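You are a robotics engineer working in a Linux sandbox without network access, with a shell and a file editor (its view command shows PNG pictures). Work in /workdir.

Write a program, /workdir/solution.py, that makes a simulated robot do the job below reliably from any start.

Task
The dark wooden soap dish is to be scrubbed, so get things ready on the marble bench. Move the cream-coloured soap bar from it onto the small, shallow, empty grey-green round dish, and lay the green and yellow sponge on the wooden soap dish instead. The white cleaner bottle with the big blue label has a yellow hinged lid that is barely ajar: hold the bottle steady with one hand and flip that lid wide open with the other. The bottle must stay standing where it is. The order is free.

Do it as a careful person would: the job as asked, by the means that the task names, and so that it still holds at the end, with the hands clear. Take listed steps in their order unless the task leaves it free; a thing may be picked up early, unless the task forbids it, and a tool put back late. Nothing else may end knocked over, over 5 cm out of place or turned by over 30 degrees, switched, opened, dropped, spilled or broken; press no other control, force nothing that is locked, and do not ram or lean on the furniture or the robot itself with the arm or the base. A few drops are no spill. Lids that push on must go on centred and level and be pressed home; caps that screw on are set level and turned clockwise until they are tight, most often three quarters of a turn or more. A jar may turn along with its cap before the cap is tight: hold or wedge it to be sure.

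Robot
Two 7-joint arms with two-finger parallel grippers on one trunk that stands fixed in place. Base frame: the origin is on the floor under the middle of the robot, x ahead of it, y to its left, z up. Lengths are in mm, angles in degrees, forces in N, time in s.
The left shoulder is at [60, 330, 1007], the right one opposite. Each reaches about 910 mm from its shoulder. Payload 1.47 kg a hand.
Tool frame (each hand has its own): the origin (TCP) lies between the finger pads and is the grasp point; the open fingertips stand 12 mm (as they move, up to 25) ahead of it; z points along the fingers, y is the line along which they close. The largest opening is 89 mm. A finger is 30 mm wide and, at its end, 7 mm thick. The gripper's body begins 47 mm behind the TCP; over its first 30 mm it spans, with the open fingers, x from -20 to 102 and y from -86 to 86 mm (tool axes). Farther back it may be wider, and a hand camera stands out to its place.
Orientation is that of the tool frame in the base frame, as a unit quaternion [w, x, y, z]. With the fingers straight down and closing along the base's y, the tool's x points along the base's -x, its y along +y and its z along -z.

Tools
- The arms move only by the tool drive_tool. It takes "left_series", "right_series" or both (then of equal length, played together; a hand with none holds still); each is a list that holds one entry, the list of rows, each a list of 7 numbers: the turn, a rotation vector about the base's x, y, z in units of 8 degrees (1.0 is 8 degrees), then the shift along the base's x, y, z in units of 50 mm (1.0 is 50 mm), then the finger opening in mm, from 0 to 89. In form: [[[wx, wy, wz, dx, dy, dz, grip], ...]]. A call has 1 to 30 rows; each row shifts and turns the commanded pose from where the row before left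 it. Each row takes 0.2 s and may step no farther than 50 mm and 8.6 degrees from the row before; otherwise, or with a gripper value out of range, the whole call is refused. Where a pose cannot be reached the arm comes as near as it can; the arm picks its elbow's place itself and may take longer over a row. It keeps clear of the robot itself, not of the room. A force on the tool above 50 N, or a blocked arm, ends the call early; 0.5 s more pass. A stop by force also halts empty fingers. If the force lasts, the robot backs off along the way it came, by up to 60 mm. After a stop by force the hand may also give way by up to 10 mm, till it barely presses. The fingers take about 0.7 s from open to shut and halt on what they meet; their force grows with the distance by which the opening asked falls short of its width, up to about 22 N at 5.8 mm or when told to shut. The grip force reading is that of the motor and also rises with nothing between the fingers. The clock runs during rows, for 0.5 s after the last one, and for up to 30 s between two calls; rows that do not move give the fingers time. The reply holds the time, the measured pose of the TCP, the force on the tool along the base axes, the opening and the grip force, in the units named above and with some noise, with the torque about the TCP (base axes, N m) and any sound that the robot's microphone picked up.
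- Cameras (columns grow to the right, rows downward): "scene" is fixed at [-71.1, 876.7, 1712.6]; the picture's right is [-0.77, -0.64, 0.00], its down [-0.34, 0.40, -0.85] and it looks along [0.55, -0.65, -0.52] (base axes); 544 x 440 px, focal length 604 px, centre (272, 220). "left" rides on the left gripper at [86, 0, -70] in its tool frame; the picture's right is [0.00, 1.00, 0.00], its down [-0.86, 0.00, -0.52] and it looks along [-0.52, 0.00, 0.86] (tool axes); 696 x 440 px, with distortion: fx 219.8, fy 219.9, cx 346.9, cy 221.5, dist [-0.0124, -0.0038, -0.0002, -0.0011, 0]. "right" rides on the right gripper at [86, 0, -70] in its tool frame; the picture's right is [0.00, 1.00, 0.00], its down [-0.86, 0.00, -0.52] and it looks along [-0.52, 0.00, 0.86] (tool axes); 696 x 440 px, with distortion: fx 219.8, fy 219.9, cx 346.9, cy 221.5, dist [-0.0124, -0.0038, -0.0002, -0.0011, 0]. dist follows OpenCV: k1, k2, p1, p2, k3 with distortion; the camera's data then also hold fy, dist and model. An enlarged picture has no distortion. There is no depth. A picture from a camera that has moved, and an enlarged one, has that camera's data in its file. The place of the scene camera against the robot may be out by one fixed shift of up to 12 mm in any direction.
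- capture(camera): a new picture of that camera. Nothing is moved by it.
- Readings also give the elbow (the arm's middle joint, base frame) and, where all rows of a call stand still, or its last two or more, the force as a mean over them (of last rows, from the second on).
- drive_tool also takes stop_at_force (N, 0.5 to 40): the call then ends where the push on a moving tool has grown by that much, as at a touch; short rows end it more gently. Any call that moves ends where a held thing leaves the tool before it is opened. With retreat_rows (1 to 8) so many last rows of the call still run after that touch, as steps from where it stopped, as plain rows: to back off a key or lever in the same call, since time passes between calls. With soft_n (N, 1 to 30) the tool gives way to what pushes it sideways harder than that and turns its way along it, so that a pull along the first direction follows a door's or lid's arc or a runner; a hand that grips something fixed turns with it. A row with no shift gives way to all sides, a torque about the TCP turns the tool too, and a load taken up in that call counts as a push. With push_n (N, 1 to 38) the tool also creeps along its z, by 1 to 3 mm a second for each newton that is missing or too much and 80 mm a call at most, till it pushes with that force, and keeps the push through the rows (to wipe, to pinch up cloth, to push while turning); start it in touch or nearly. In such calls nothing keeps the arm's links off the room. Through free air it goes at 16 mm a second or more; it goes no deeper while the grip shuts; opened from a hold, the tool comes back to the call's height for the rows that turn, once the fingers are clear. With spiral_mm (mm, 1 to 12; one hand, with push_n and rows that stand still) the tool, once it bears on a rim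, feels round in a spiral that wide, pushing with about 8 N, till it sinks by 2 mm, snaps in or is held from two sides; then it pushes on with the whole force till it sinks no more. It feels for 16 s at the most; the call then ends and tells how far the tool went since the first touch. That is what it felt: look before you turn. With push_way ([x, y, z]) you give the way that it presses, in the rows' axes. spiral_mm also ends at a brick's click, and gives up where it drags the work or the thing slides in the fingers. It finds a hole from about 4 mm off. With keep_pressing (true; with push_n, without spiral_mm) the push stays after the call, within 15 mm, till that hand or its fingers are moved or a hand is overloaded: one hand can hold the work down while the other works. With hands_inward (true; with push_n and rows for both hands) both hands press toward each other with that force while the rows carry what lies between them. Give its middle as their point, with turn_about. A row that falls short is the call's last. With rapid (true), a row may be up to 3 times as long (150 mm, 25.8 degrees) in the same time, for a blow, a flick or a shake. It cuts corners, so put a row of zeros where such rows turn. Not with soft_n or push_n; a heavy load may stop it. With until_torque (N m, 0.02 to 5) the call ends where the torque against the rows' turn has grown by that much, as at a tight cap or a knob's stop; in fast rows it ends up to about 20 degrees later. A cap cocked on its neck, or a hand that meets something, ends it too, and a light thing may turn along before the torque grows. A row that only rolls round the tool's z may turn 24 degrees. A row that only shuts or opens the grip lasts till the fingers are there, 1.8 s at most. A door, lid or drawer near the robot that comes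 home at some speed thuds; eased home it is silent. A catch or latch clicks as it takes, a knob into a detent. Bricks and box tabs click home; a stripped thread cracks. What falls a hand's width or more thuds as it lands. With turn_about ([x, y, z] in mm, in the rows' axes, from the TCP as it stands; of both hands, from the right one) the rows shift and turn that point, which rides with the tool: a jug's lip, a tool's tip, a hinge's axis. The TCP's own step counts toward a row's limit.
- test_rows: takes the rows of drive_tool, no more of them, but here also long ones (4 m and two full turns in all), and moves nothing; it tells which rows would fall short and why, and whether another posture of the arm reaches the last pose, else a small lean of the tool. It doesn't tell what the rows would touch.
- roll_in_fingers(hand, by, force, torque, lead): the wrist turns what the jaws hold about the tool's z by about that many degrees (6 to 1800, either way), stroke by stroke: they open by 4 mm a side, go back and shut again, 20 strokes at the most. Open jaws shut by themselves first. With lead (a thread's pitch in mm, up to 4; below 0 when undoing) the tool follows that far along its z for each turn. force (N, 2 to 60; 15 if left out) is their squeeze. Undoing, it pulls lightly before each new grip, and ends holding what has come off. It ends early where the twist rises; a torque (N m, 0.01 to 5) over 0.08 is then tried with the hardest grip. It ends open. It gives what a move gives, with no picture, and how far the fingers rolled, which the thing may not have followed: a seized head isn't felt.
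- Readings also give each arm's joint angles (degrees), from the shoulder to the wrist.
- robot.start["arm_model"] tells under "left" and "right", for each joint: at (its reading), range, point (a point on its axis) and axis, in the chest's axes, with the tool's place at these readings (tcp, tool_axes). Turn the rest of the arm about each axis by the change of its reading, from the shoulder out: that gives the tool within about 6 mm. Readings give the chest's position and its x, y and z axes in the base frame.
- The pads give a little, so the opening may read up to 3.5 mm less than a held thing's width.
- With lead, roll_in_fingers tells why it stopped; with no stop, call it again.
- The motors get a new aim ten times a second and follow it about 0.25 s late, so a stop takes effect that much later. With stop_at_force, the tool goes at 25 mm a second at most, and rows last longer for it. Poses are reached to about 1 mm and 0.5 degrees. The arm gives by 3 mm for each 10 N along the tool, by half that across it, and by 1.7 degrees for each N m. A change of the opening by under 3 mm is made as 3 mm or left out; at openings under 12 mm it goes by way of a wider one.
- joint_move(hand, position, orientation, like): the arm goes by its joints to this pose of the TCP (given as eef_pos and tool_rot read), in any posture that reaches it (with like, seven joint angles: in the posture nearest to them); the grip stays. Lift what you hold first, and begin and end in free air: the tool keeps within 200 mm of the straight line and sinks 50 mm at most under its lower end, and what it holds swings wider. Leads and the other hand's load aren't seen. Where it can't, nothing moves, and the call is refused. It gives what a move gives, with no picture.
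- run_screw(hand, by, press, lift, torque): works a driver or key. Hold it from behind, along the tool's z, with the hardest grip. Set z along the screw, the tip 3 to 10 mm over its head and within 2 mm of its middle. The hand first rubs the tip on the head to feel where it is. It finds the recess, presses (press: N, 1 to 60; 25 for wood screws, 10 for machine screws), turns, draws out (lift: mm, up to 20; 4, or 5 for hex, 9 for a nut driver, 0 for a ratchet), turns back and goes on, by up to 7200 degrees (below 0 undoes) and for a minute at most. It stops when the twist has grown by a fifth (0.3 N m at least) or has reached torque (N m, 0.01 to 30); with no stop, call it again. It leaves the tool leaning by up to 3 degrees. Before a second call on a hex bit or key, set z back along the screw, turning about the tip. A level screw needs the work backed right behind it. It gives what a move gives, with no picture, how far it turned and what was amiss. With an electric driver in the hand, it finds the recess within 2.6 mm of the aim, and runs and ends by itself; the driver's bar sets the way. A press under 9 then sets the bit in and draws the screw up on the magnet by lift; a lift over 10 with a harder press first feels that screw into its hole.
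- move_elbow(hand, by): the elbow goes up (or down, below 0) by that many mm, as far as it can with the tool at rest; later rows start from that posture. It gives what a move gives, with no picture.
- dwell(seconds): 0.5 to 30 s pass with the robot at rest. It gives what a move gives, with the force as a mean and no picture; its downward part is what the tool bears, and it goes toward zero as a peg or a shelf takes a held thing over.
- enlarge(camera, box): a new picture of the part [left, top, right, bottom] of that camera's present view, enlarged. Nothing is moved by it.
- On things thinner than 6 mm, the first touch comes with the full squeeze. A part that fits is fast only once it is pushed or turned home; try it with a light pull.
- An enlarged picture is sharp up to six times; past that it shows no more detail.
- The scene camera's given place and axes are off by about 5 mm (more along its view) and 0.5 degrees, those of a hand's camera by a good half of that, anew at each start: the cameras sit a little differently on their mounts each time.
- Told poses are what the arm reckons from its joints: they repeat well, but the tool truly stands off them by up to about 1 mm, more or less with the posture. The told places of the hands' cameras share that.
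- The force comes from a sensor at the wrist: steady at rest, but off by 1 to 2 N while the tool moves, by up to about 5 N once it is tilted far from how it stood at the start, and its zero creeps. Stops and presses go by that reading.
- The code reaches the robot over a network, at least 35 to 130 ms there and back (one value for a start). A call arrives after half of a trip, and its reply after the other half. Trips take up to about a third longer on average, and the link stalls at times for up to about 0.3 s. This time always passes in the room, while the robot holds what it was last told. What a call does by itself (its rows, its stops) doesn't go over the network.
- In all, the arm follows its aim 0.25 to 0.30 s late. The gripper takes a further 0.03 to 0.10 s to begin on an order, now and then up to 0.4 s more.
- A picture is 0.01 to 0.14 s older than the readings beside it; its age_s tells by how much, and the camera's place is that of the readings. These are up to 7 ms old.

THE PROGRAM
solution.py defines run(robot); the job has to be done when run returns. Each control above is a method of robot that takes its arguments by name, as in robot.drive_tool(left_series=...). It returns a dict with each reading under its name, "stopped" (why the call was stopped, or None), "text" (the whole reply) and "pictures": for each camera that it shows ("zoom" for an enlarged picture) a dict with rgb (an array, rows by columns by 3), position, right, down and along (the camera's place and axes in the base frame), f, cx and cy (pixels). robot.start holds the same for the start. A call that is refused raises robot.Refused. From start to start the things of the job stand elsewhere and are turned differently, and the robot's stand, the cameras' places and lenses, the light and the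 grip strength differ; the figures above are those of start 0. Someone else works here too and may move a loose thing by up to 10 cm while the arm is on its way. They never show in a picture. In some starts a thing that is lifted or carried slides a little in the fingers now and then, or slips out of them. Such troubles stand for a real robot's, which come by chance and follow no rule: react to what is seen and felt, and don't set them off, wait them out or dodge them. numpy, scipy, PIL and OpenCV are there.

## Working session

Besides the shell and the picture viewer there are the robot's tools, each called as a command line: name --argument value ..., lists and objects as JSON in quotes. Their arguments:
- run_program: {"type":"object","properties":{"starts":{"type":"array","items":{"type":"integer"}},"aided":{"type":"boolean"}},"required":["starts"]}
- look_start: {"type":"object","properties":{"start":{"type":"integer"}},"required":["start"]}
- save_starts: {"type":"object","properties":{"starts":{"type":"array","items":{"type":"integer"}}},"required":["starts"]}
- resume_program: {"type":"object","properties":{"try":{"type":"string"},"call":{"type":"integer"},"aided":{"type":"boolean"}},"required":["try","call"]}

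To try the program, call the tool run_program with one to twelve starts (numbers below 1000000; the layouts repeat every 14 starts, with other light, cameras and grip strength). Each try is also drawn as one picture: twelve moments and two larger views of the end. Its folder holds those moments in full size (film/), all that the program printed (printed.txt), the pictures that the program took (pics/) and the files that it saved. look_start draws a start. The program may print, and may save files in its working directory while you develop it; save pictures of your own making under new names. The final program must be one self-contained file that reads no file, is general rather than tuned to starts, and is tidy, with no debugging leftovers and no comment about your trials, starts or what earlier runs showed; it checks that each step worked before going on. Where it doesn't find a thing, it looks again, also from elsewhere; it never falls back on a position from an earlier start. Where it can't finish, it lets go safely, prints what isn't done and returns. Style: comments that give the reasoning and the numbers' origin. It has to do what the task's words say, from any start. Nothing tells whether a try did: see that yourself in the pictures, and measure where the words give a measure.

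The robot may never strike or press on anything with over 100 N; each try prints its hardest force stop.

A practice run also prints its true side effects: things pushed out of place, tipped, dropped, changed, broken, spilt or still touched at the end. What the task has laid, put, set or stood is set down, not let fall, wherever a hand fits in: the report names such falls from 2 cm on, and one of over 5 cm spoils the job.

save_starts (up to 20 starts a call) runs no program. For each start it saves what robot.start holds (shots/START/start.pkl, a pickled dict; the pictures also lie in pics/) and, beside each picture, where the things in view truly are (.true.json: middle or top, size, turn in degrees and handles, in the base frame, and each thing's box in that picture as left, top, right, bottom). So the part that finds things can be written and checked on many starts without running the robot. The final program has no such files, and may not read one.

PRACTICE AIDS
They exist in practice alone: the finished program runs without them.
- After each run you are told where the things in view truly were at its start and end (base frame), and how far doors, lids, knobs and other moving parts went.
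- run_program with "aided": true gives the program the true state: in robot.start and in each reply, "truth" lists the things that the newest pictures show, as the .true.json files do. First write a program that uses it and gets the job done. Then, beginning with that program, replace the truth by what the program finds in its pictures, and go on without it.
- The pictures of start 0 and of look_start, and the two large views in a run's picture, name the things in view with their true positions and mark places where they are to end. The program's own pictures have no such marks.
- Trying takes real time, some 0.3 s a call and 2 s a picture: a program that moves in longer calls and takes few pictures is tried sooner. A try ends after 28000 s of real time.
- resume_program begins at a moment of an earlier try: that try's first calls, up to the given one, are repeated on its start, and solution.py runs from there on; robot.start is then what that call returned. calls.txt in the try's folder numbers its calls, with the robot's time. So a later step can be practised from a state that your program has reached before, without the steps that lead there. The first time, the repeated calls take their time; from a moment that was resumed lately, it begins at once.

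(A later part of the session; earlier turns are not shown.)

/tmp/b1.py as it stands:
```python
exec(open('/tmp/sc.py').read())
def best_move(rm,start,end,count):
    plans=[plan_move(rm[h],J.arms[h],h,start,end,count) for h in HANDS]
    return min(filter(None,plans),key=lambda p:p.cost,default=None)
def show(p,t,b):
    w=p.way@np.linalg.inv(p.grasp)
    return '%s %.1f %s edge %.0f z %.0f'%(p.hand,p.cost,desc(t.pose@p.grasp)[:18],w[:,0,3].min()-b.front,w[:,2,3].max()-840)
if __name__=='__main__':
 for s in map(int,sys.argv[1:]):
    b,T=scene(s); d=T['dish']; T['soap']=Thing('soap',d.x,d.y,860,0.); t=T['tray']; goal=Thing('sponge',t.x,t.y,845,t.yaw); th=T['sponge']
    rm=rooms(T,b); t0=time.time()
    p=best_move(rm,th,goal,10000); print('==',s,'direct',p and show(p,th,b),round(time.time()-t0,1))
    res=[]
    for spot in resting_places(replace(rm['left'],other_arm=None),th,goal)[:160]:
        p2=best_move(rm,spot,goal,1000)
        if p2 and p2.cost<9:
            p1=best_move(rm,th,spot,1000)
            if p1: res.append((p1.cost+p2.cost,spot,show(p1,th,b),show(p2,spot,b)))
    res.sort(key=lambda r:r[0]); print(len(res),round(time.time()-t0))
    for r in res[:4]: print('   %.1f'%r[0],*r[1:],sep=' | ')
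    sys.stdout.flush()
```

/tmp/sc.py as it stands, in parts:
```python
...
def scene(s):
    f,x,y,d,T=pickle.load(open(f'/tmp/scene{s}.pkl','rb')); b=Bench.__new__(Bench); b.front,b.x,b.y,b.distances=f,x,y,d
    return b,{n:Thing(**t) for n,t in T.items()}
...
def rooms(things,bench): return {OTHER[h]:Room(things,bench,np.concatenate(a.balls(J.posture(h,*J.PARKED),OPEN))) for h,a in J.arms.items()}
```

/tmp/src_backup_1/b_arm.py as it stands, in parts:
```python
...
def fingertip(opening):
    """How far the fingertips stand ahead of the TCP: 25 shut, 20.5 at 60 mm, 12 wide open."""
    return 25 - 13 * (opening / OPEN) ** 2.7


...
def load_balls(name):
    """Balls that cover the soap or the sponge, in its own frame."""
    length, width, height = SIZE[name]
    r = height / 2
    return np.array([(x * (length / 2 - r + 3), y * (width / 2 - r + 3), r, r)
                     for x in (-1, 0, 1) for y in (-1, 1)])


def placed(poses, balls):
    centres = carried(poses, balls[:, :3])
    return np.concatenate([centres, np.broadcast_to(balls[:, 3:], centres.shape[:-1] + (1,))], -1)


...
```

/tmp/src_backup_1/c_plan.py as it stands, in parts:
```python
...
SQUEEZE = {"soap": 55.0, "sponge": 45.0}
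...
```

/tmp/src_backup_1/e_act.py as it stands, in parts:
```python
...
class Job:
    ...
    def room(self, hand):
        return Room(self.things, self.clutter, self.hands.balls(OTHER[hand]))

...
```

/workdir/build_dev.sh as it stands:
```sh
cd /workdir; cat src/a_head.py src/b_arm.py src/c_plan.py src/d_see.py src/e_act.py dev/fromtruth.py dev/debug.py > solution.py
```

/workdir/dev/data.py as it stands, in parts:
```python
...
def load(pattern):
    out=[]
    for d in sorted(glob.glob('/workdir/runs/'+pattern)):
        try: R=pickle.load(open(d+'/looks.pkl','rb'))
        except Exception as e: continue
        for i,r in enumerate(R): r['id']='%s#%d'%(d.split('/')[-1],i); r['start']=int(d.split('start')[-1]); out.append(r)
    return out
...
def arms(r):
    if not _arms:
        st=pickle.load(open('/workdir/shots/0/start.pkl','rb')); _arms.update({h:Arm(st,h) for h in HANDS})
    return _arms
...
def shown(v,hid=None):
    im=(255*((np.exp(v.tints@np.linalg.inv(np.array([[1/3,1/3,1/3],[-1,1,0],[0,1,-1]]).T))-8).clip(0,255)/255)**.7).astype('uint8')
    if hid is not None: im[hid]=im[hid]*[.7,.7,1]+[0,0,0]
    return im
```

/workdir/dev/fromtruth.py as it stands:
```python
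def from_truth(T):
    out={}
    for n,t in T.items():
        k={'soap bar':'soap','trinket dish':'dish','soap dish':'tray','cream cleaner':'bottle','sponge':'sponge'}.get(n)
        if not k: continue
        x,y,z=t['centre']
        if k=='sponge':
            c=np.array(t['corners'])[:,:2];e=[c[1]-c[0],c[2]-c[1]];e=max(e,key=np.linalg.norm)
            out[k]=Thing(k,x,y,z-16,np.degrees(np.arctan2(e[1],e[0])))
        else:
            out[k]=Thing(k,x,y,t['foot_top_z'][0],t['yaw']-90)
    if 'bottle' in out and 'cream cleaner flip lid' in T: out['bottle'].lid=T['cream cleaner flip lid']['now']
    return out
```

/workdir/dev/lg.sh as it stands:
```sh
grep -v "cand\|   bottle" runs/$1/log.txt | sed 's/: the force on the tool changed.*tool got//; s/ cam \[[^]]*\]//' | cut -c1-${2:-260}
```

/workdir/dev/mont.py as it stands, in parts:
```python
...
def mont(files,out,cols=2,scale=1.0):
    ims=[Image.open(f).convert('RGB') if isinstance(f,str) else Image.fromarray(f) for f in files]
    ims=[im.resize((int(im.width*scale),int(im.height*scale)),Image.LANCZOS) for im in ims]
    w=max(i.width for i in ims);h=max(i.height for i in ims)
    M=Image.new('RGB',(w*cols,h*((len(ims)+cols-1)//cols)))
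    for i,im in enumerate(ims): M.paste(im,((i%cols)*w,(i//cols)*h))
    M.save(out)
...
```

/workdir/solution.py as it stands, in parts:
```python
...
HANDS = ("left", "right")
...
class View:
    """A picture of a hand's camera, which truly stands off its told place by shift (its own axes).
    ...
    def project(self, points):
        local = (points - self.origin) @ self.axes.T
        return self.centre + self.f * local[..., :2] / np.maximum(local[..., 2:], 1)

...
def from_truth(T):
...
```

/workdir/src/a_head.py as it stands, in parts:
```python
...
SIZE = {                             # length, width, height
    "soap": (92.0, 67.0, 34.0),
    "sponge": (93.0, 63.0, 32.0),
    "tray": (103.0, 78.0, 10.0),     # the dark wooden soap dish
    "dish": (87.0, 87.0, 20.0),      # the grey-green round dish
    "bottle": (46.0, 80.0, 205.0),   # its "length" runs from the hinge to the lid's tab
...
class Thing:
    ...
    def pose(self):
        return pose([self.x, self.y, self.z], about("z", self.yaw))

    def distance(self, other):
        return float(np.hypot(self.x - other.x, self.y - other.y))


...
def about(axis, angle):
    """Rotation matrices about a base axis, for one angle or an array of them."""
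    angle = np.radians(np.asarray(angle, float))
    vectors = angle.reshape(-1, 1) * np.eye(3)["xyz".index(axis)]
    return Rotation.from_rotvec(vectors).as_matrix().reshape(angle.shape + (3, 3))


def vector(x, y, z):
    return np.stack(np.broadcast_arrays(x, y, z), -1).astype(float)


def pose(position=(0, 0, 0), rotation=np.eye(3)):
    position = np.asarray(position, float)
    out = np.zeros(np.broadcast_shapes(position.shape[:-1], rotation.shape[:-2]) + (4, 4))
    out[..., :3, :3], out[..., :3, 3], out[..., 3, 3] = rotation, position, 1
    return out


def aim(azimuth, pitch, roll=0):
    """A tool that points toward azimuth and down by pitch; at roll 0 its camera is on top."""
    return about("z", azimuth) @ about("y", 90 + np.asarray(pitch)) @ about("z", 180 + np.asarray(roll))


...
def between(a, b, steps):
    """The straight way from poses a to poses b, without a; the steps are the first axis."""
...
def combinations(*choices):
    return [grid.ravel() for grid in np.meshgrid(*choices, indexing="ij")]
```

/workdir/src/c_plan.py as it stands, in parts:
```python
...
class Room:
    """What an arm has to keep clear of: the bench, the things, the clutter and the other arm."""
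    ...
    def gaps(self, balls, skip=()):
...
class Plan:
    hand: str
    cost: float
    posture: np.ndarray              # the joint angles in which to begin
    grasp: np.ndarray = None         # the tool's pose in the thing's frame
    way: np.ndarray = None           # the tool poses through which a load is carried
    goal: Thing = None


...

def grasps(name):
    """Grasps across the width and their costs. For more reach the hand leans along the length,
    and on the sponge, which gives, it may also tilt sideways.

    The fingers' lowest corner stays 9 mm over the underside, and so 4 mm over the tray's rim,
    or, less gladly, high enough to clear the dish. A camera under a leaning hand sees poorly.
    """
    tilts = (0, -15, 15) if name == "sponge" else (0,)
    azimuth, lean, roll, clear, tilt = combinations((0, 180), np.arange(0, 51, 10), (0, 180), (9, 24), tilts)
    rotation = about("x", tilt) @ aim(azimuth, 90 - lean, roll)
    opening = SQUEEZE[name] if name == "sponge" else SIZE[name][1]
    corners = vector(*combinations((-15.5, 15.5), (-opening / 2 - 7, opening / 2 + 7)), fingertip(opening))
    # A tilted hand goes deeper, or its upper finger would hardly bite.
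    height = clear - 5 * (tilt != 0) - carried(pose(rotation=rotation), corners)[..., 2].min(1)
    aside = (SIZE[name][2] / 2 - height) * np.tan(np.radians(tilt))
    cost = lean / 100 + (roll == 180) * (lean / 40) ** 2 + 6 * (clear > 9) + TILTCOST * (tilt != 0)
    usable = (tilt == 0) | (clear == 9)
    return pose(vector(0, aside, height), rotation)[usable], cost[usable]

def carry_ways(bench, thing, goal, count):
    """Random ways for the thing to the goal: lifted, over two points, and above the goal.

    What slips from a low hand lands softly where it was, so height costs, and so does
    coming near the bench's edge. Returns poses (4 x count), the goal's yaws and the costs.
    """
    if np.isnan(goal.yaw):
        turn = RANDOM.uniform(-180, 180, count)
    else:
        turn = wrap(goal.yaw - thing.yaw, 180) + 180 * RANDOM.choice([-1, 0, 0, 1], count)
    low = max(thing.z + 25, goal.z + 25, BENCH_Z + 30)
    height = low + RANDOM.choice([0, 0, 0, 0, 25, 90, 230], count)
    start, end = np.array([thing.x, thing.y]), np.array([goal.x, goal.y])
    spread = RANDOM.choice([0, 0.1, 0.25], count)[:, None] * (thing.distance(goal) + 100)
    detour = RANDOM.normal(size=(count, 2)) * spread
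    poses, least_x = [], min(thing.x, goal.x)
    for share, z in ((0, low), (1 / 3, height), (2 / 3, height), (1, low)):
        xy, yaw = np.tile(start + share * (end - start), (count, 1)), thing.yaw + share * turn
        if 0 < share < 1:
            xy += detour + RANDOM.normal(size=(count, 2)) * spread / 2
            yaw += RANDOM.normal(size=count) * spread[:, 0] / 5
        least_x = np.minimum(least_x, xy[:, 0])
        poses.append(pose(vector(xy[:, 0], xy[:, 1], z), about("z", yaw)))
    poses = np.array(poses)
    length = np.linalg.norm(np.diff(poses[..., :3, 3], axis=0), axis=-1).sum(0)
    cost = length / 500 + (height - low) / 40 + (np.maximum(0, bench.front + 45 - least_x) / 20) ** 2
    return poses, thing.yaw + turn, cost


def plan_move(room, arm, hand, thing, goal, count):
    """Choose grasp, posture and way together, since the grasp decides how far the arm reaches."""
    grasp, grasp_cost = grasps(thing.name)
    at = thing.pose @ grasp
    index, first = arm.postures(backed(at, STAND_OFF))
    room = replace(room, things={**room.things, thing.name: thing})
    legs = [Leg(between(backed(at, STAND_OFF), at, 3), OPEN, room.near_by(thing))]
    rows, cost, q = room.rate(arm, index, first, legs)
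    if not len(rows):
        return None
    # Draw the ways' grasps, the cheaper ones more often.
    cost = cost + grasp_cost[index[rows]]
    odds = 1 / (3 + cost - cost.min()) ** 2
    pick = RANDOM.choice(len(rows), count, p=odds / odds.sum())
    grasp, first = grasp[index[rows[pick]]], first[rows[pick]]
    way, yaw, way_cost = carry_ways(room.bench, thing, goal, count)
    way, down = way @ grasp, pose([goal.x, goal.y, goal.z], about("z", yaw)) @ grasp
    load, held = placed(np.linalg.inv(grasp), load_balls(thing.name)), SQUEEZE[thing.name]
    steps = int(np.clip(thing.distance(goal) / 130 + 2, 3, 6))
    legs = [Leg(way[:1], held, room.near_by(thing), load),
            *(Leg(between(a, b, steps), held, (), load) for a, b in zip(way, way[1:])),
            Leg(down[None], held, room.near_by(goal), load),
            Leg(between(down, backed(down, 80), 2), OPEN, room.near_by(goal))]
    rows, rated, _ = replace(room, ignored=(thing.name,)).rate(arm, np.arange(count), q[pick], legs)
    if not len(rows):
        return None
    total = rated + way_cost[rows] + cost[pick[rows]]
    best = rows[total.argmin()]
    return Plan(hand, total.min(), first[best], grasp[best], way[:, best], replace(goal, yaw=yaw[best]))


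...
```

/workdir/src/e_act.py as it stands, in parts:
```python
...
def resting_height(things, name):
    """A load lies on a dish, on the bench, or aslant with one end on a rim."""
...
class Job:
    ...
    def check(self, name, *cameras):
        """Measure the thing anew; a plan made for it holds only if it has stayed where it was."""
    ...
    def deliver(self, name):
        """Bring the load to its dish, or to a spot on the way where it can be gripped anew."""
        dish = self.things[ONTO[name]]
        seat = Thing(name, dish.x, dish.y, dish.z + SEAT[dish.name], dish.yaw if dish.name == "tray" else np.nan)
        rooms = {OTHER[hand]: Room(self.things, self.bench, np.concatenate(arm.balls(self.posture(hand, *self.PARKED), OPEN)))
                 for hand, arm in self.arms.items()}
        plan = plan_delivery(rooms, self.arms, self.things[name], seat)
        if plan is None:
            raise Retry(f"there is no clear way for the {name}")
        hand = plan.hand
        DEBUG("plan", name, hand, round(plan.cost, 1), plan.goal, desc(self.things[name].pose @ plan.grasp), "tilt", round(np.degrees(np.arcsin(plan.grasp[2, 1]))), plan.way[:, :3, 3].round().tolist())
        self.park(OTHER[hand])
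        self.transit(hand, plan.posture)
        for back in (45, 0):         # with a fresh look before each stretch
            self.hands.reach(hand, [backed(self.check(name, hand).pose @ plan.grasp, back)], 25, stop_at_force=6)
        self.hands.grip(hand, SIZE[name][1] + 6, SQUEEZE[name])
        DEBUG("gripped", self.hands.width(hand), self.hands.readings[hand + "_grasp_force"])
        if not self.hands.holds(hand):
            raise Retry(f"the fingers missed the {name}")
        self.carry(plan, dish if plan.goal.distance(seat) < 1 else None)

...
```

View /workdir/runs/020_start33/film.png

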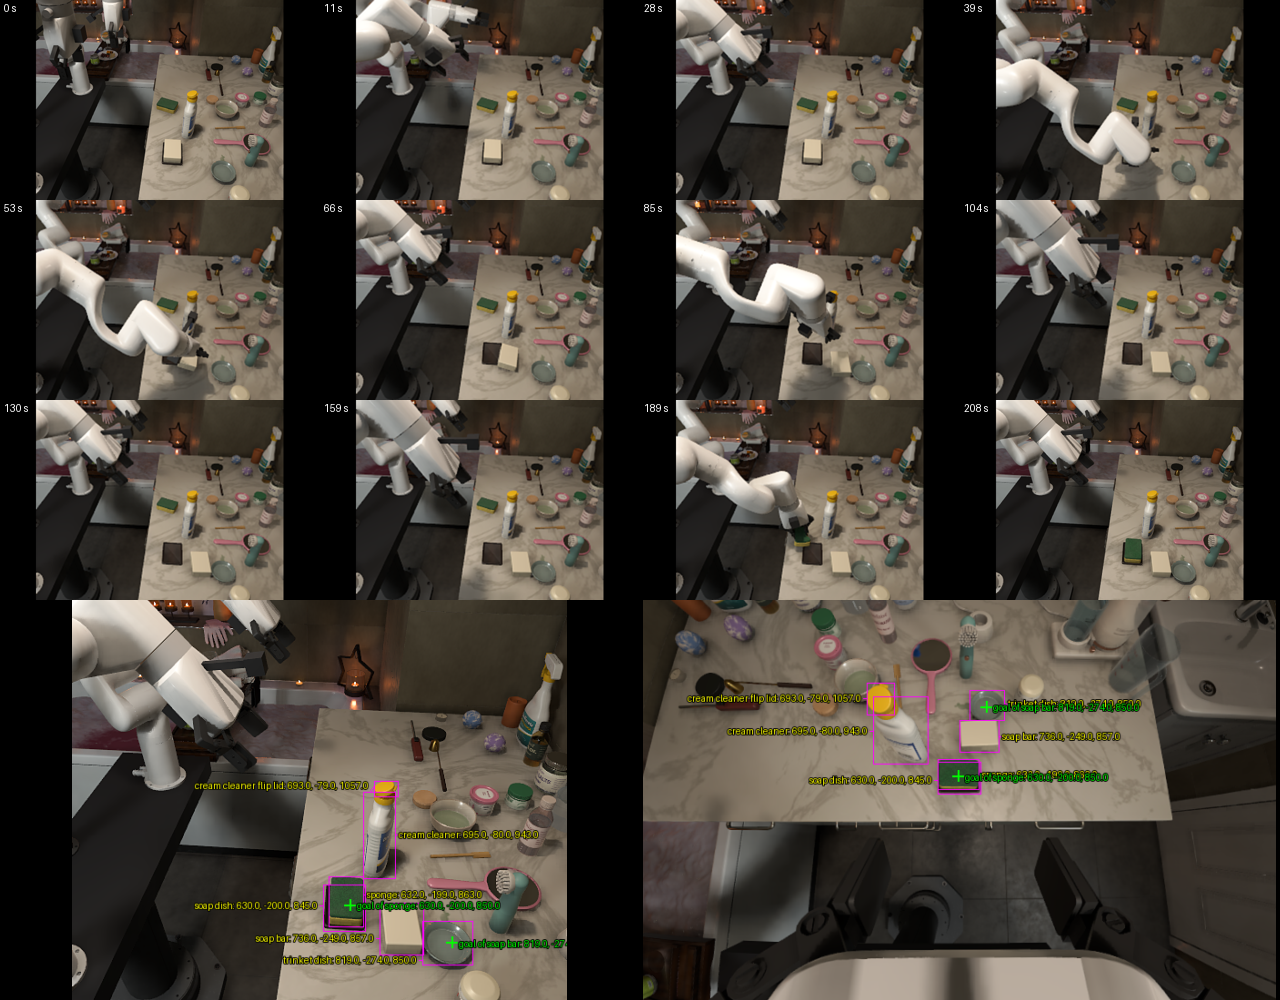

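```bash
cd /workdir && python3 - <<'EOF'
def sub(f,a,b):
    s=open(f).read(); assert s.count(a)==1,(f,a,s.count(a)); open(f,'w').write(s.replace(a,b))
s=open('src/c_plan.py').read()
a=s.index('def grasps(name):'); b=s.index('def carry_ways')
s=s[:a]+'''def grasps(name):
    """Grasps across the width: the tool's pose on the held load, the skew, and the costs.

    For more reach the hand leans along the load. Less gladly it comes in askew, tilted sideways
    or swivelled, and the load settles into the pads by that skew as they close. The fingers'
    lowest corner stays 9 mm over the underside, and so 4 mm over the tray's rim, or, less
    gladly, high enough to clear a dish that stands close by.
    """
    _, width, height = SIZE[name]
    azimuth, lean, roll, clear, tilt, swivel = combinations(
        (0, 180), np.arange(0, 51, 10), (0, 180), CLEARS, TILTS, SWIVELS if name == "soap" else (0,))
    usable = (tilt == 0) | (clear == 9)
    cost = lean / 100 + (clear - 9) / 3 + np.abs(tilt) / 5 + np.abs(swivel) / 5
    cost += (roll == 180) * (lean / 40) ** 2             # a camera under a leaning hand sees poorly
    clear = clear - 3 * (tilt != 0)                      # or the upper finger would hardly bite
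    sunk = fingertip(SQUEEZE[name] if name == "sponge" else width)
    tcp = clear + sunk * np.cos(np.radians(lean)) + 15.5 * np.sin(np.radians(lean))
    grasp = pose(vector(0, 0, tcp), aim(azimuth, 90 - lean, roll))
    # A tilted load stands on one edge.
    skew = pose([0, 0, height / 2], about("z", swivel) @ about("x", tilt)) @ pose(
        vector(0, 0, width / 2 * np.tan(np.radians(np.abs(tilt))) - height / 2))
    return grasp[usable], skew[usable], cost[usable]

CLEARS=(9,24); TILTS=(0,-15,15); SWIVELS=(0,-15,15)

'''+s[b:]
open('src/c_plan.py','w').write(s)
sub('src/c_plan.py','''    grasp, grasp_cost = grasps(thing.name)
    at = thing.pose @ grasp
''','''    grasp, skew, grasp_cost = grasps(thing.name)
    at = thing.pose @ skew @ grasp
''')
sub('src/c_plan.py','''    grasp, first = grasp[index[rows[pick]]], first[rows[pick]]
    way, yaw, way_cost = carry_ways(room.bench, thing, goal, count)
    way, down = way @ grasp, pose([goal.x, goal.y, goal.z], about("z", yaw)) @ grasp
''','''    grasp, skew, first = grasp[index[rows[pick]]], skew[index[rows[pick]]], first[rows[pick]]
    way, yaw, way_cost = carry_ways(room.bench, thing, goal, count)
    way = way @ np.array([skew, *between(skew, np.eye(4), 3)]) @ grasp   # the load is righted on the way
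    down = pose([goal.x, goal.y, goal.z], about("z", yaw)) @ grasp
''')
sub('src/c_plan.py','''first[best], grasp[best], way[:, best],''','''first[best], grasp[best], skew[best], way[:, best],''')
sub('src/c_plan.py','''    way: np.ndarray = None  ''','''    skew: np.ndarray = None          # how a load moves as the fingers close on it
    way: np.ndarray = None  ''')
sub('src/c_plan.py','''    for share, z in ((0, low), (1 / 3, height), (2 / 3, height), (1, low)):
        xy, yaw = np.tile(start + share * (end - start), (count, 1)), thing.yaw + share * turn
''','''    for share, z in ((0, low), (1 / 3, height), (2 / 3, height), (1, low)):
        xy, yaw = np.tile(start + share * (end - start), (count, 1)), thing.yaw + share * turn
''')
sub('src/e_act.py','''self.check(name, hand).pose @ plan.grasp, back)]''','''self.check(name, hand).pose @ plan.skew @ plan.grasp, back)]''')
sub('src/e_act.py','''"tilt", round(np.degrees(np.arcsin(plan.grasp[2, 1]))),''','''"skew", Rotation.from_matrix(plan.skew[:3, :3]).as_rotvec(degrees=True).round(), round(plan.grasp[2, 3]),''')
EOF
sed -i '/^TILTCOST/d' dev/debug.py; sh build_dev.sh; cat > /tmp/b4.py <<'EOF'
exec(open('/tmp/b1.py').read().split("if __name__")[0])
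def sk(p): return 'skew%s h%d'%(Rotation.from_matrix(p.skew[:3,:3]).as_rotvec(degrees=True).round().astype(int),p.grasp[2,3])
def soapcases(n,seed,mover):
    rng=np.random.default_rng(seed); out=[]
    while len(out)<n:
        s=rng.integers(14); b,T=scene(s); d,t=T['dish'],T['tray']; u=rng.uniform(0,1)
        fy=rng.choice([10,30,55,70]); yaw=90+(fy-90)*(u if not EARLY else min(1,3*u))+rng.normal()*10
        x,y=t.x+u*(d.x-t.x),t.y+u*(d.y-t.y)
        if mover:
            an=rng.uniform(0,6.28); r=rng.uniform(30,100); x+=r*np.cos(an); y+=r*np.sin(an); yaw+=rng.uniform(-20,20)
        T['soap']=th=Thing('soap',x,y,840,yaw)
        if mover:
            gap=min(g for _,g in Room(T,b).gaps(placed(replace(th,z=830).pose,load_balls('soap')),('soap','bench')))
            if gap<3 or x<b.front+45: continue
        else: T['soap']=replace(th,z=resting_height(T,'soap'))
        if T['soap'].distance(d)>12: out.append((s,b,T))
    return out
EARLY=0
if __name__=='__main__':
    exec(sys.argv[3])
    for s,b,T in soapcases(int(sys.argv[1]),0,int(sys.argv[2])):
        d=T['dish']; t0=time.time(); goal=Thing('soap',d.x,d.y,860,np.nan); rm=rooms(T,b)
        p=plan_move(rm['right'],J.arms['right'],'right',T['soap'],goal,3000)
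        print(s,T['soap'],'d%.0f'%T['soap'].distance(d),p and show(p,T['soap'],b)+' '+sk(p),round(time.time()-t0),flush=True)
EOF
export OMP_NUM_THREADS=1; (for v in "0 pass" "1 pass" "1 EARLY=1"; do timeout 180 python3 /tmp/b4.py 60 $v > "/tmp/a_$v.txt" 2>&1; done &  for v in "0 TILTS=SWIVELS=(0,)" "1 TILTS=SWIVELS=(0,)" "1 TILTS=(0,)" "1 SWIVELS=(0,)"; do timeout 140 python3 /tmp/b4.py 60 $v > "/tmp/a_$v.txt" 2>&1; done; wait); for f in /tmp/a_*.txt; do echo "$f" $(wc -l < "$f") $(grep -c None "$f"); done; grep None "/tmp/a_0 pass.txt"  "/tmp/a_1 pass.txt" | cut -d: -f2
```

```text
/tmp/a_0 TILTS=SWIVELS=(0,).txt 60 0
/tmp/a_0 pass.txt 60 0
/tmp/a_1 EARLY=1.txt 60 2
/tmp/a_1 SWIVELS=(0,).txt 60 2
/tmp/a_1 TILTS=(0,).txt 60 1
/tmp/a_1 TILTS=SWIVELS=(0,).txt 60 4
/tmp/a_1 pass.txt 60 1
5 soap(748 -146 840 y90) d144 None 0
```

```bash
cd /workdir && awk '$2>74 && $2<100' runs/020_start33/calls.txt | tr '\n' ';'; python3 - <<'EOF'
import pickle,numpy as np
st=pickle.load(open('shots/0/start.pkl','rb'))
base={'arm_model':st['arm_model'],'chest position':st['chest position'],'chest axes':st['chest axes'],
 'pictures':{h:{k:st['pictures'][h][k] for k in('f','cx','cy')} for h in('left','right')}}
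open('dev/resume.py','w').write('''
_BASE=%r
_run=run
def run(robot):
    print([k for k in robot.start if not k.startswith(('left','right'))], list(robot.start.get('pictures',{})))
    for k,v in _BASE.items():
        if not robot.start.get(k) or k=='pictures': robot.start[k]=v
    for h in HANDS:
        p=robot.capture(camera=h)['pictures'][h]; robot.start['pictures'][h]=p
    _run(robot)
'''%base)
EOF
sh build_dev.sh; cat dev/resume.py >> solution.py; echo "STEPS.pop('bottle'); STEPS.pop('sponge'); TILTS=(0,)" >> solution.py
```

```text
52 76.2 s drive_tool;53 76.2 s enlarge;54 79.9 s drive_tool;55 81.4 s joint_move;56 83.4 s joint_move;57 85.1 s joint_move;58 86.5 s joint_move;59 88.0 s joint_move;60 89.4 s joint_move;61 89.5 s capture;62 89.6 s capture;63 89.7 s enlarge;64 89.8 s enlarge;65 93.6 s joint_move;66 95.3 s joint_move;67 95.3 s capture;68 95.4 s capture;69 95.5 s enlarge;70 95.6 s enlarge;
```

resume_program --try "020_start33" --call 60 --aided true

```text
start 33: the program ran to its end; ended at 167 s after 47 calls; force stops 0; side effects: none; picture: runs/021_start33/film.png
truly, at the start (base frame, mm): soap bar middle [630.0, -200.0, 862.0], turned 0.0 degrees; trinket dish middle [819.0, -274.0, 850.0], turned 119.0 degrees; sponge middle [598.0, 82.0, 856.0]; soap dish middle [630.0, -200.0, 845.0], turned 0.0 degrees; cream cleaner middle [695.0, -80.0, 943.0], turned 71.0 degrees; cream cleaner flip lid middle [693.0, -79.0, 1057.0], turned to 20.0 degrees (shut 0.0, open 150.0)
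truly, at the end (base frame, mm): soap bar middle [823.0, -274.0, 877.0], turned -83.0 degrees; trinket dish middle [819.0, -274.0, 850.0], turned 119.0 degrees; sponge middle [598.0, 82.0, 856.0]; soap dish middle [630.0, -200.0, 845.0], turned 0.0 degrees; cream cleaner middle [695.0, -80.0, 943.0], turned 71.0 degrees; cream cleaner flip lid middle [693.0, -79.0, 1057.0], turned to 20.0 degrees (shut 0.0, open 150.0)
truly, parts that move: cream cleaner flip lid turns from 0 (shut) to 150 (open) degrees: 20 at the start, 20 to 20 on the way, 20 at the end; lighter trigger slides from 0 (shut) to 5 (open) mm: -0 at the start, -0 to -0 on the way, -0 at the end; dial turns from 0 (shut) to 355 (open) degrees: 0 at the start, 0 to 0 on the way, 0 at the end; brush button slides from 0 (shut) to 2 (open) mm: -0 at the start, -0 to -0 on the way, -0 at the end; top middle drawer slides from 0 (shut) to 380 (open) mm: 0 at the start, 0 to 0 on the way, 0 at the end; top right drawer slides from 0 (shut) to 380 (open) mm: 0 at the start, 0 to 0 on the way, 0 at the end; steamer switch slides from 0 (shut) to 12 (open) mm: 0 at the start, 0 to 0 on the way, 0 at the end
['stopped', 'text', 't', 'chest position', 'chest axes', 'truth', 'pictures', 'arm_model'] []
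Done: soap and sponge are in place and the lid is open.
```

```bash
cd /workdir && sh dev/lg.sh 021_start33 330; sh build_dev.sh; cat dev/resume.py >> solution.py; echo "STEPS.pop('bottle'); STEPS.pop('sponge'); SWIVELS=(0,)" >> solution.py
```

```text
   93 calibrate left [ 1.6  0.  -0.5] 0.8
   94 calibrate left [ 1.6  0.  -0.7] 0.85
   98 calibrate right [-2.8 -1.4 -3.5] 0.9
  105 survey 518.0 bottle(696 -79 840 y342 lid18)[1.4 1.0 0 y1 lid20] sponge(599 84 840 y-20)[1.0 1.5 0 y1] soap(744 -248 840 y-91)[8.0 0.5 0 y-4] dish(822 -274 840 y0)[3.0 -0.5 0 y0] tray(632 -199 840 y-90)[2.0 1.0 0 y0]
  105 plan soap right 9.0 soap(822 -274 860 y-178) az 89 pitch 70 skew [  0.   0. -15.] 47 [[744.0, -248.0, 932.0], [770.0, -257.0, 932.0], [796.0, -266.0, 932.0], [822.0, -274.0, 932.0]]
  138   check ('right',) soap(738 -250 840 y-86)[1.5 -0.5 0 y1] 0.8 1.0 moved 6.6
  142   check ('right',) soap(738 -250 840 y-86)[1.5 -0.5 0 y0] 0.86 1.0 moved 0.0
  146 gripped 70.3 28.3
  148    carry 0 69.1 28.3 [-0.4, -0.4, -1.8]
  150    carry 1 69.1 28.2 [-0.3, 0.1, -1.6]
  152    carry 2 69.1 27.9 [-0.6, -0.4, -2.1]
  152   dish dish(822 -273 840 y0)[3.5 1.0 0 y0] 0.82 0.58 moved 1.6
  153    carry 3 69.1 28.0 [-0.5, -0.4, -2.1]
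  153   dish dish(819 -272 840 y0)[0.0 2.5 0 y0] 0.8 0.17 moved 4.2
  157 stopped right stopped in row 14 (right hand)
  157 down stopped in row 14 (right hand) [ 0.7 -0.2  5.4] [-0.6, -0.1, -1.1] 69.1
  167 survey 518.0 bottle(696 -79 840 y-18 lid18)[1.4 1.0 0 y1 lid20] sponge(599 84 840 y-20)[1.0 1.5 0 y1] soap(823 -274 860 y6)[0.0 0.0 0 y-2] dish(822 -274 840 y0)[3.0 -0.5 0 y0] tray(632 -198 840 y-90)[2.0 1.5 0 y0]
```

resume_program --try "020_start33" --call 60 --aided true

```text
start 33: the program ran to its end; ended at 146 s after 48 calls; force stops 0; side effects: none; picture: runs/022_start33/film.png
truly, at the start (base frame, mm): soap bar middle [630.0, -200.0, 862.0], turned 0.0 degrees; trinket dish middle [819.0, -274.0, 850.0], turned 119.0 degrees; sponge middle [598.0, 82.0, 856.0]; soap dish middle [630.0, -200.0, 845.0], turned 0.0 degrees; cream cleaner middle [695.0, -80.0, 943.0], turned 71.0 degrees; cream cleaner flip lid middle [693.0, -79.0, 1057.0], turned to 20.0 degrees (shut 0.0, open 150.0)
truly, at the end (base frame, mm): soap bar middle [821.0, -271.0, 877.0], turned -80.0 degrees; trinket dish middle [819.0, -274.0, 850.0], turned 119.0 degrees; sponge middle [598.0, 82.0, 856.0]; soap dish middle [630.0, -200.0, 845.0], turned 0.0 degrees; cream cleaner middle [695.0, -80.0, 943.0], turned 71.0 degrees; cream cleaner flip lid middle [693.0, -79.0, 1057.0], turned to 20.0 degrees (shut 0.0, open 150.0)
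truly, parts that move: cream cleaner flip lid turns from 0 (shut) to 150 (open) degrees: 20 at the start, 20 to 20 on the way, 20 at the end; lighter trigger slides from 0 (shut) to 5 (open) mm: -0 at the start, -0 to -0 on the way, -0 at the end; dial turns from 0 (shut) to 355 (open) degrees: 0 at the start, 0 to 0 on the way, 0 at the end; brush button slides from 0 (shut) to 2 (open) mm: -0 at the start, -0 to -0 on the way, -0 at the end; top middle drawer slides from 0 (shut) to 380 (open) mm: 0 at the start, 0 to 0 on the way, 0 at the end; top right drawer slides from 0 (shut) to 380 (open) mm: 0 at the start, 0 to 0 on the way, 0 at the end; steamer switch slides from 0 (shut) to 12 (open) mm: 0 at the start, 0 to 0 on the way, 0 at the end
['stopped', 'text', 't', 'chest position', 'chest axes', 'truth', 'pictures', 'arm_model'] []
Done: soap and sponge are in place and the lid is open.
```

```bash
cd /workdir && sh dev/lg.sh 022_start33 330 | tail -n +4
```

```text
  106 survey 518.0 bottle(696 -79 840 y342 lid19)[1.4 1.4 0 y1 lid20] sponge(599 84 840 y-20)[1.0 2.0 0 y0] soap(739 -249 840 y-88)[3.0 0.0 0 y-1] dish(821 -272 840 y0)[2.0 1.5 0 y0] tray(632 -198 840 y-90)[2.5 1.5 0 y0]
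  106 plan soap right 4.3 soap(821 -272 860 y-171) az 92 pitch 70 skew [15.  0.  0.] 29 [[734.0, -249.0, 922.0], [763.0, -255.0, 920.0], [793.0, -263.0, 917.0], [821.0, -272.0, 914.0]]
  117   check ('right',) soap(737 -249 840 y-88)[1.0 0.0 0 y-0] 0.91 1.0 moved 2.0
  120   check ('right',) soap(737 -249 840 y-88)[1.0 0.0 0 y-0] 0.95 1.0 moved 0.0
  125 gripped 72.0 27.7
  127    carry 0 71.2 27.5 [-0.3, 0.0, -1.9]
  128    carry 1 71.2 28.0 [-0.9, -0.4, -2.1]
  130    carry 2 70.8 28.0 [-0.5, -0.2, -1.6]
  130   dish dish(820 -272 840 y0)[1.5 2.0 0 y0] 0.87 0.46 moved 0.7
  132    carry 3 70.8 27.7 [-0.4, 0.1, -1.9]
  132   dish dish(815 -268 840 y0)[-4.0 6.5 0 y0] 0.75 0.17 moved 7.8
  134 stopped right stopped in row 6 (right hand)
  134 down stopped in row 6 (right hand) [ 0.5  0.2 18.4] [-0.4, 0.0, -1.2] 70.8
  145 survey 520.0 bottle(697 -79 840 y342 lid18)[1.6 1.0 0 y1 lid20] sponge(599 83 840 y-20)[1.0 1.0 0 y0] soap(822 -272 860 y10)[1.5 -1.5 0 y0] dish(821 -272 840 y0)[2.0 1.5 0 y0] tray(632 -199 840 y-90)[2.5 1.0 0 y0]
```

```bash
cd /workdir && python3 - <<'EOF'
def sub(f,a,b):
    s=open(f).read(); assert s.count(a)==1,(f,a,s.count(a)); open(f,'w').write(s.replace(a,b))
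s=open('src/c_plan.py').read()
a=s.index('def grasps(name):'); b=s.index('def carry_ways')
s=s[:a]+'''def grasps(name):
    """Grasps across the width, and their costs. For more reach the hand leans along the load.

    Less gladly it is tilted sideways or, on the soap, whose turn on the round dish is free,
    swivelled. The fingers' lowest corner stays 9 mm over the underside, and so 4 mm over the
    tray's rim, or, less gladly, high enough to clear a dish that stands close by.
    """
    _, width, height = SIZE[name]
    azimuth, lean, roll, clear, tilt, swivel = combinations(
        (0, 180), np.arange(0, 51, 10), (0, 180), (9, 24), (0, -15, 15), (0, -15, 15) if name == "soap" else (0,))
    cost = lean / 100 + (clear - 9) / 3 + np.abs(tilt) / 5 + np.abs(swivel) / 5
    cost += (roll == 180) * (lean / 40) ** 2             # a camera under a leaning hand sees poorly
    # A tilted hand is always low, and 3 mm lower still, or its upper finger would hardly bite.
    usable, clear = (tilt == 0) | (clear == 9), clear - 3 * (tilt != 0)
    sunk = fingertip(SQUEEZE[name] if name == "sponge" else width)
    reach = sunk * np.cos(np.radians(lean)) + 15.5 * np.sin(np.radians(lean)) + width / 2 * np.tan(np.radians(np.abs(tilt)))
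    grasp = pose([0, 0, height / 2], about("z", swivel) @ about("x", tilt)) @ pose(
        vector(0, 0, clear + reach - height / 2), aim(azimuth, 90 - lean, roll))
    return grasp[usable], cost[usable]


'''+s[b:]
open('src/c_plan.py','w').write(s)
sub('src/c_plan.py','''    grasp, skew, grasp_cost = grasps(thing.name)
    at = thing.pose @ skew @ grasp
''','''    grasp, grasp_cost = grasps(thing.name)
    at = thing.pose @ grasp
''')
sub('src/c_plan.py','''    grasp, skew, first = grasp[index[rows[pick]]], skew[index[rows[pick]]], first[rows[pick]]
    way, yaw, way_cost = carry_ways(room.bench, thing, goal, count)
    way = way @ np.array([skew, *between(skew, np.eye(4), 3)]) @ grasp   # the load is righted on the way
    down = pose([goal.x, goal.y, goal.z], about("z", yaw)) @ grasp
''','''    grasp, first = grasp[index[rows[pick]]], first[rows[pick]]
    way, yaw, way_cost = carry_ways(room.bench, thing, goal, count)
    way, down = way @ grasp, pose([goal.x, goal.y, goal.z], about("z", yaw)) @ grasp
''')
sub('src/c_plan.py','''first[best], grasp[best], skew[best], way[:, best],''','''first[best], grasp[best], way[:, best],''')
sub('src/c_plan.py','''    skew: np.ndarray = None          # how a load moves as the fingers close on it
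''','')
sub('src/e_act.py','plan.skew @ plan.grasp','plan.grasp')
sub('src/e_act.py','''"skew", Rotation.from_matrix(plan.skew[:3, :3]).as_rotvec(degrees=True).round(), round(plan.grasp[2, 3]),''','''"y", plan.grasp[:3, 1].round(2).tolist(), round(plan.grasp[2, 3]),''')
EOF
sh build_dev.sh; grep -n "cand" runs/020_start33/log.txt | sed -n '9,40p' | grep soap | cut -c1-100; python3 - <<'EOF'
import sys; sys.path.insert(0,'/workdir')
from dev.mont import mont
import glob,cv2,numpy as np
from PIL import Image
fs=sorted(glob.glob('runs/020_start33/pics/*_left.png')+glob.glob('runs/020_start33/pics/*_right.png')); print([f[-13:] for f in fs])
EOF
```

```text
13:   22    cand soap(1025 -618 843 y-4) 0.47 0.62 1.71 0.36
14:   22    cand soap(1008 -592 860 y-2) 0.48 0.62 1.71 0.36
34:   61    cand soap(851 -388 843 y-24) 0.26 0.92 1.67 0.24
35:   61    cand soap(874 -409 860 y-72) 0.32 0.92 1.92 0.29
36:   61    cand soap(692 -228 843 y-94) 0.86 0.73 1.71 0.78
37:   61    cand soap(684 -225 860 y79) 0.7 0.73 1.75 0.61
38:   61    cand soap(1022 -616 843 y0) 0.48 0.61 1.71 0.36
39:   61    cand soap(1006 -592 860 y2) 0.49 0.61 1.71 0.37
56:   89    cand soap(853 -386 843 y-32) 0.27 0.92 1.62 0.25
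57:   89    cand soap(874 -410 860 y-74) 0.32 0.92 1.96 0.3
58:   89    cand soap(737 -246 843 y-88) 0.64 0.88 1.5 0.6
59:   89    cand soap(712 -236 860 y-2) 0.58 0.88 1.62 0.55
['/000_left.png', '000_right.png', '/006_left.png', '/008_left.png', '014_right.png', '/022_left.png', '023_right.png', '/052_left.png', '053_right.png', '/075_left.png', '076_right.png', '/082_left.png', '083_right.png', '/089_left.png', '090_right.png', '/093_left.png', '095_right.png', '/098_left.png', '100_right.png', '/103_left.png', '105_right.png', '/110_left.png', '111_right.png', '/117_left.png', '118_right.png', '/152_left.png', '153_right.png']
```

```bash
cd /workdir && python3 - <<'EOF'
import sys; sys.path.insert(0,'/workdir')
exec(open('solution.py').read()); exec(open('dev/data.py').read())
from dev.mont import mont
DEBUG=lambda *a:None
D=[r for r in load('020_start33') if r['fn'][1]=='view' or 1]
caps=[r for r in D if 'survey' in r['fn'] and r['pic']['rgb'].shape[1]==696 and r['pic'].get('dist') is not None]
print(len(caps))
ims=[]
for r in caps[4:10]:
    v=View(r['pic'],r['shift']); T=from_truth(r['T']); u=v.project(T['soap'].pose[:3,3]).astype(int)
    im=shown(v); x0,y0=max(u[0]-45,0),max(u[1]-40,0)
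    ims.append(cv2.resize(im[y0:y0+80,x0:x0+90],None,fx=5,fy=5,interpolation=cv2.INTER_CUBIC))
mont(ims,'/tmp/m.png',3)
EOF
```

```text
22
```

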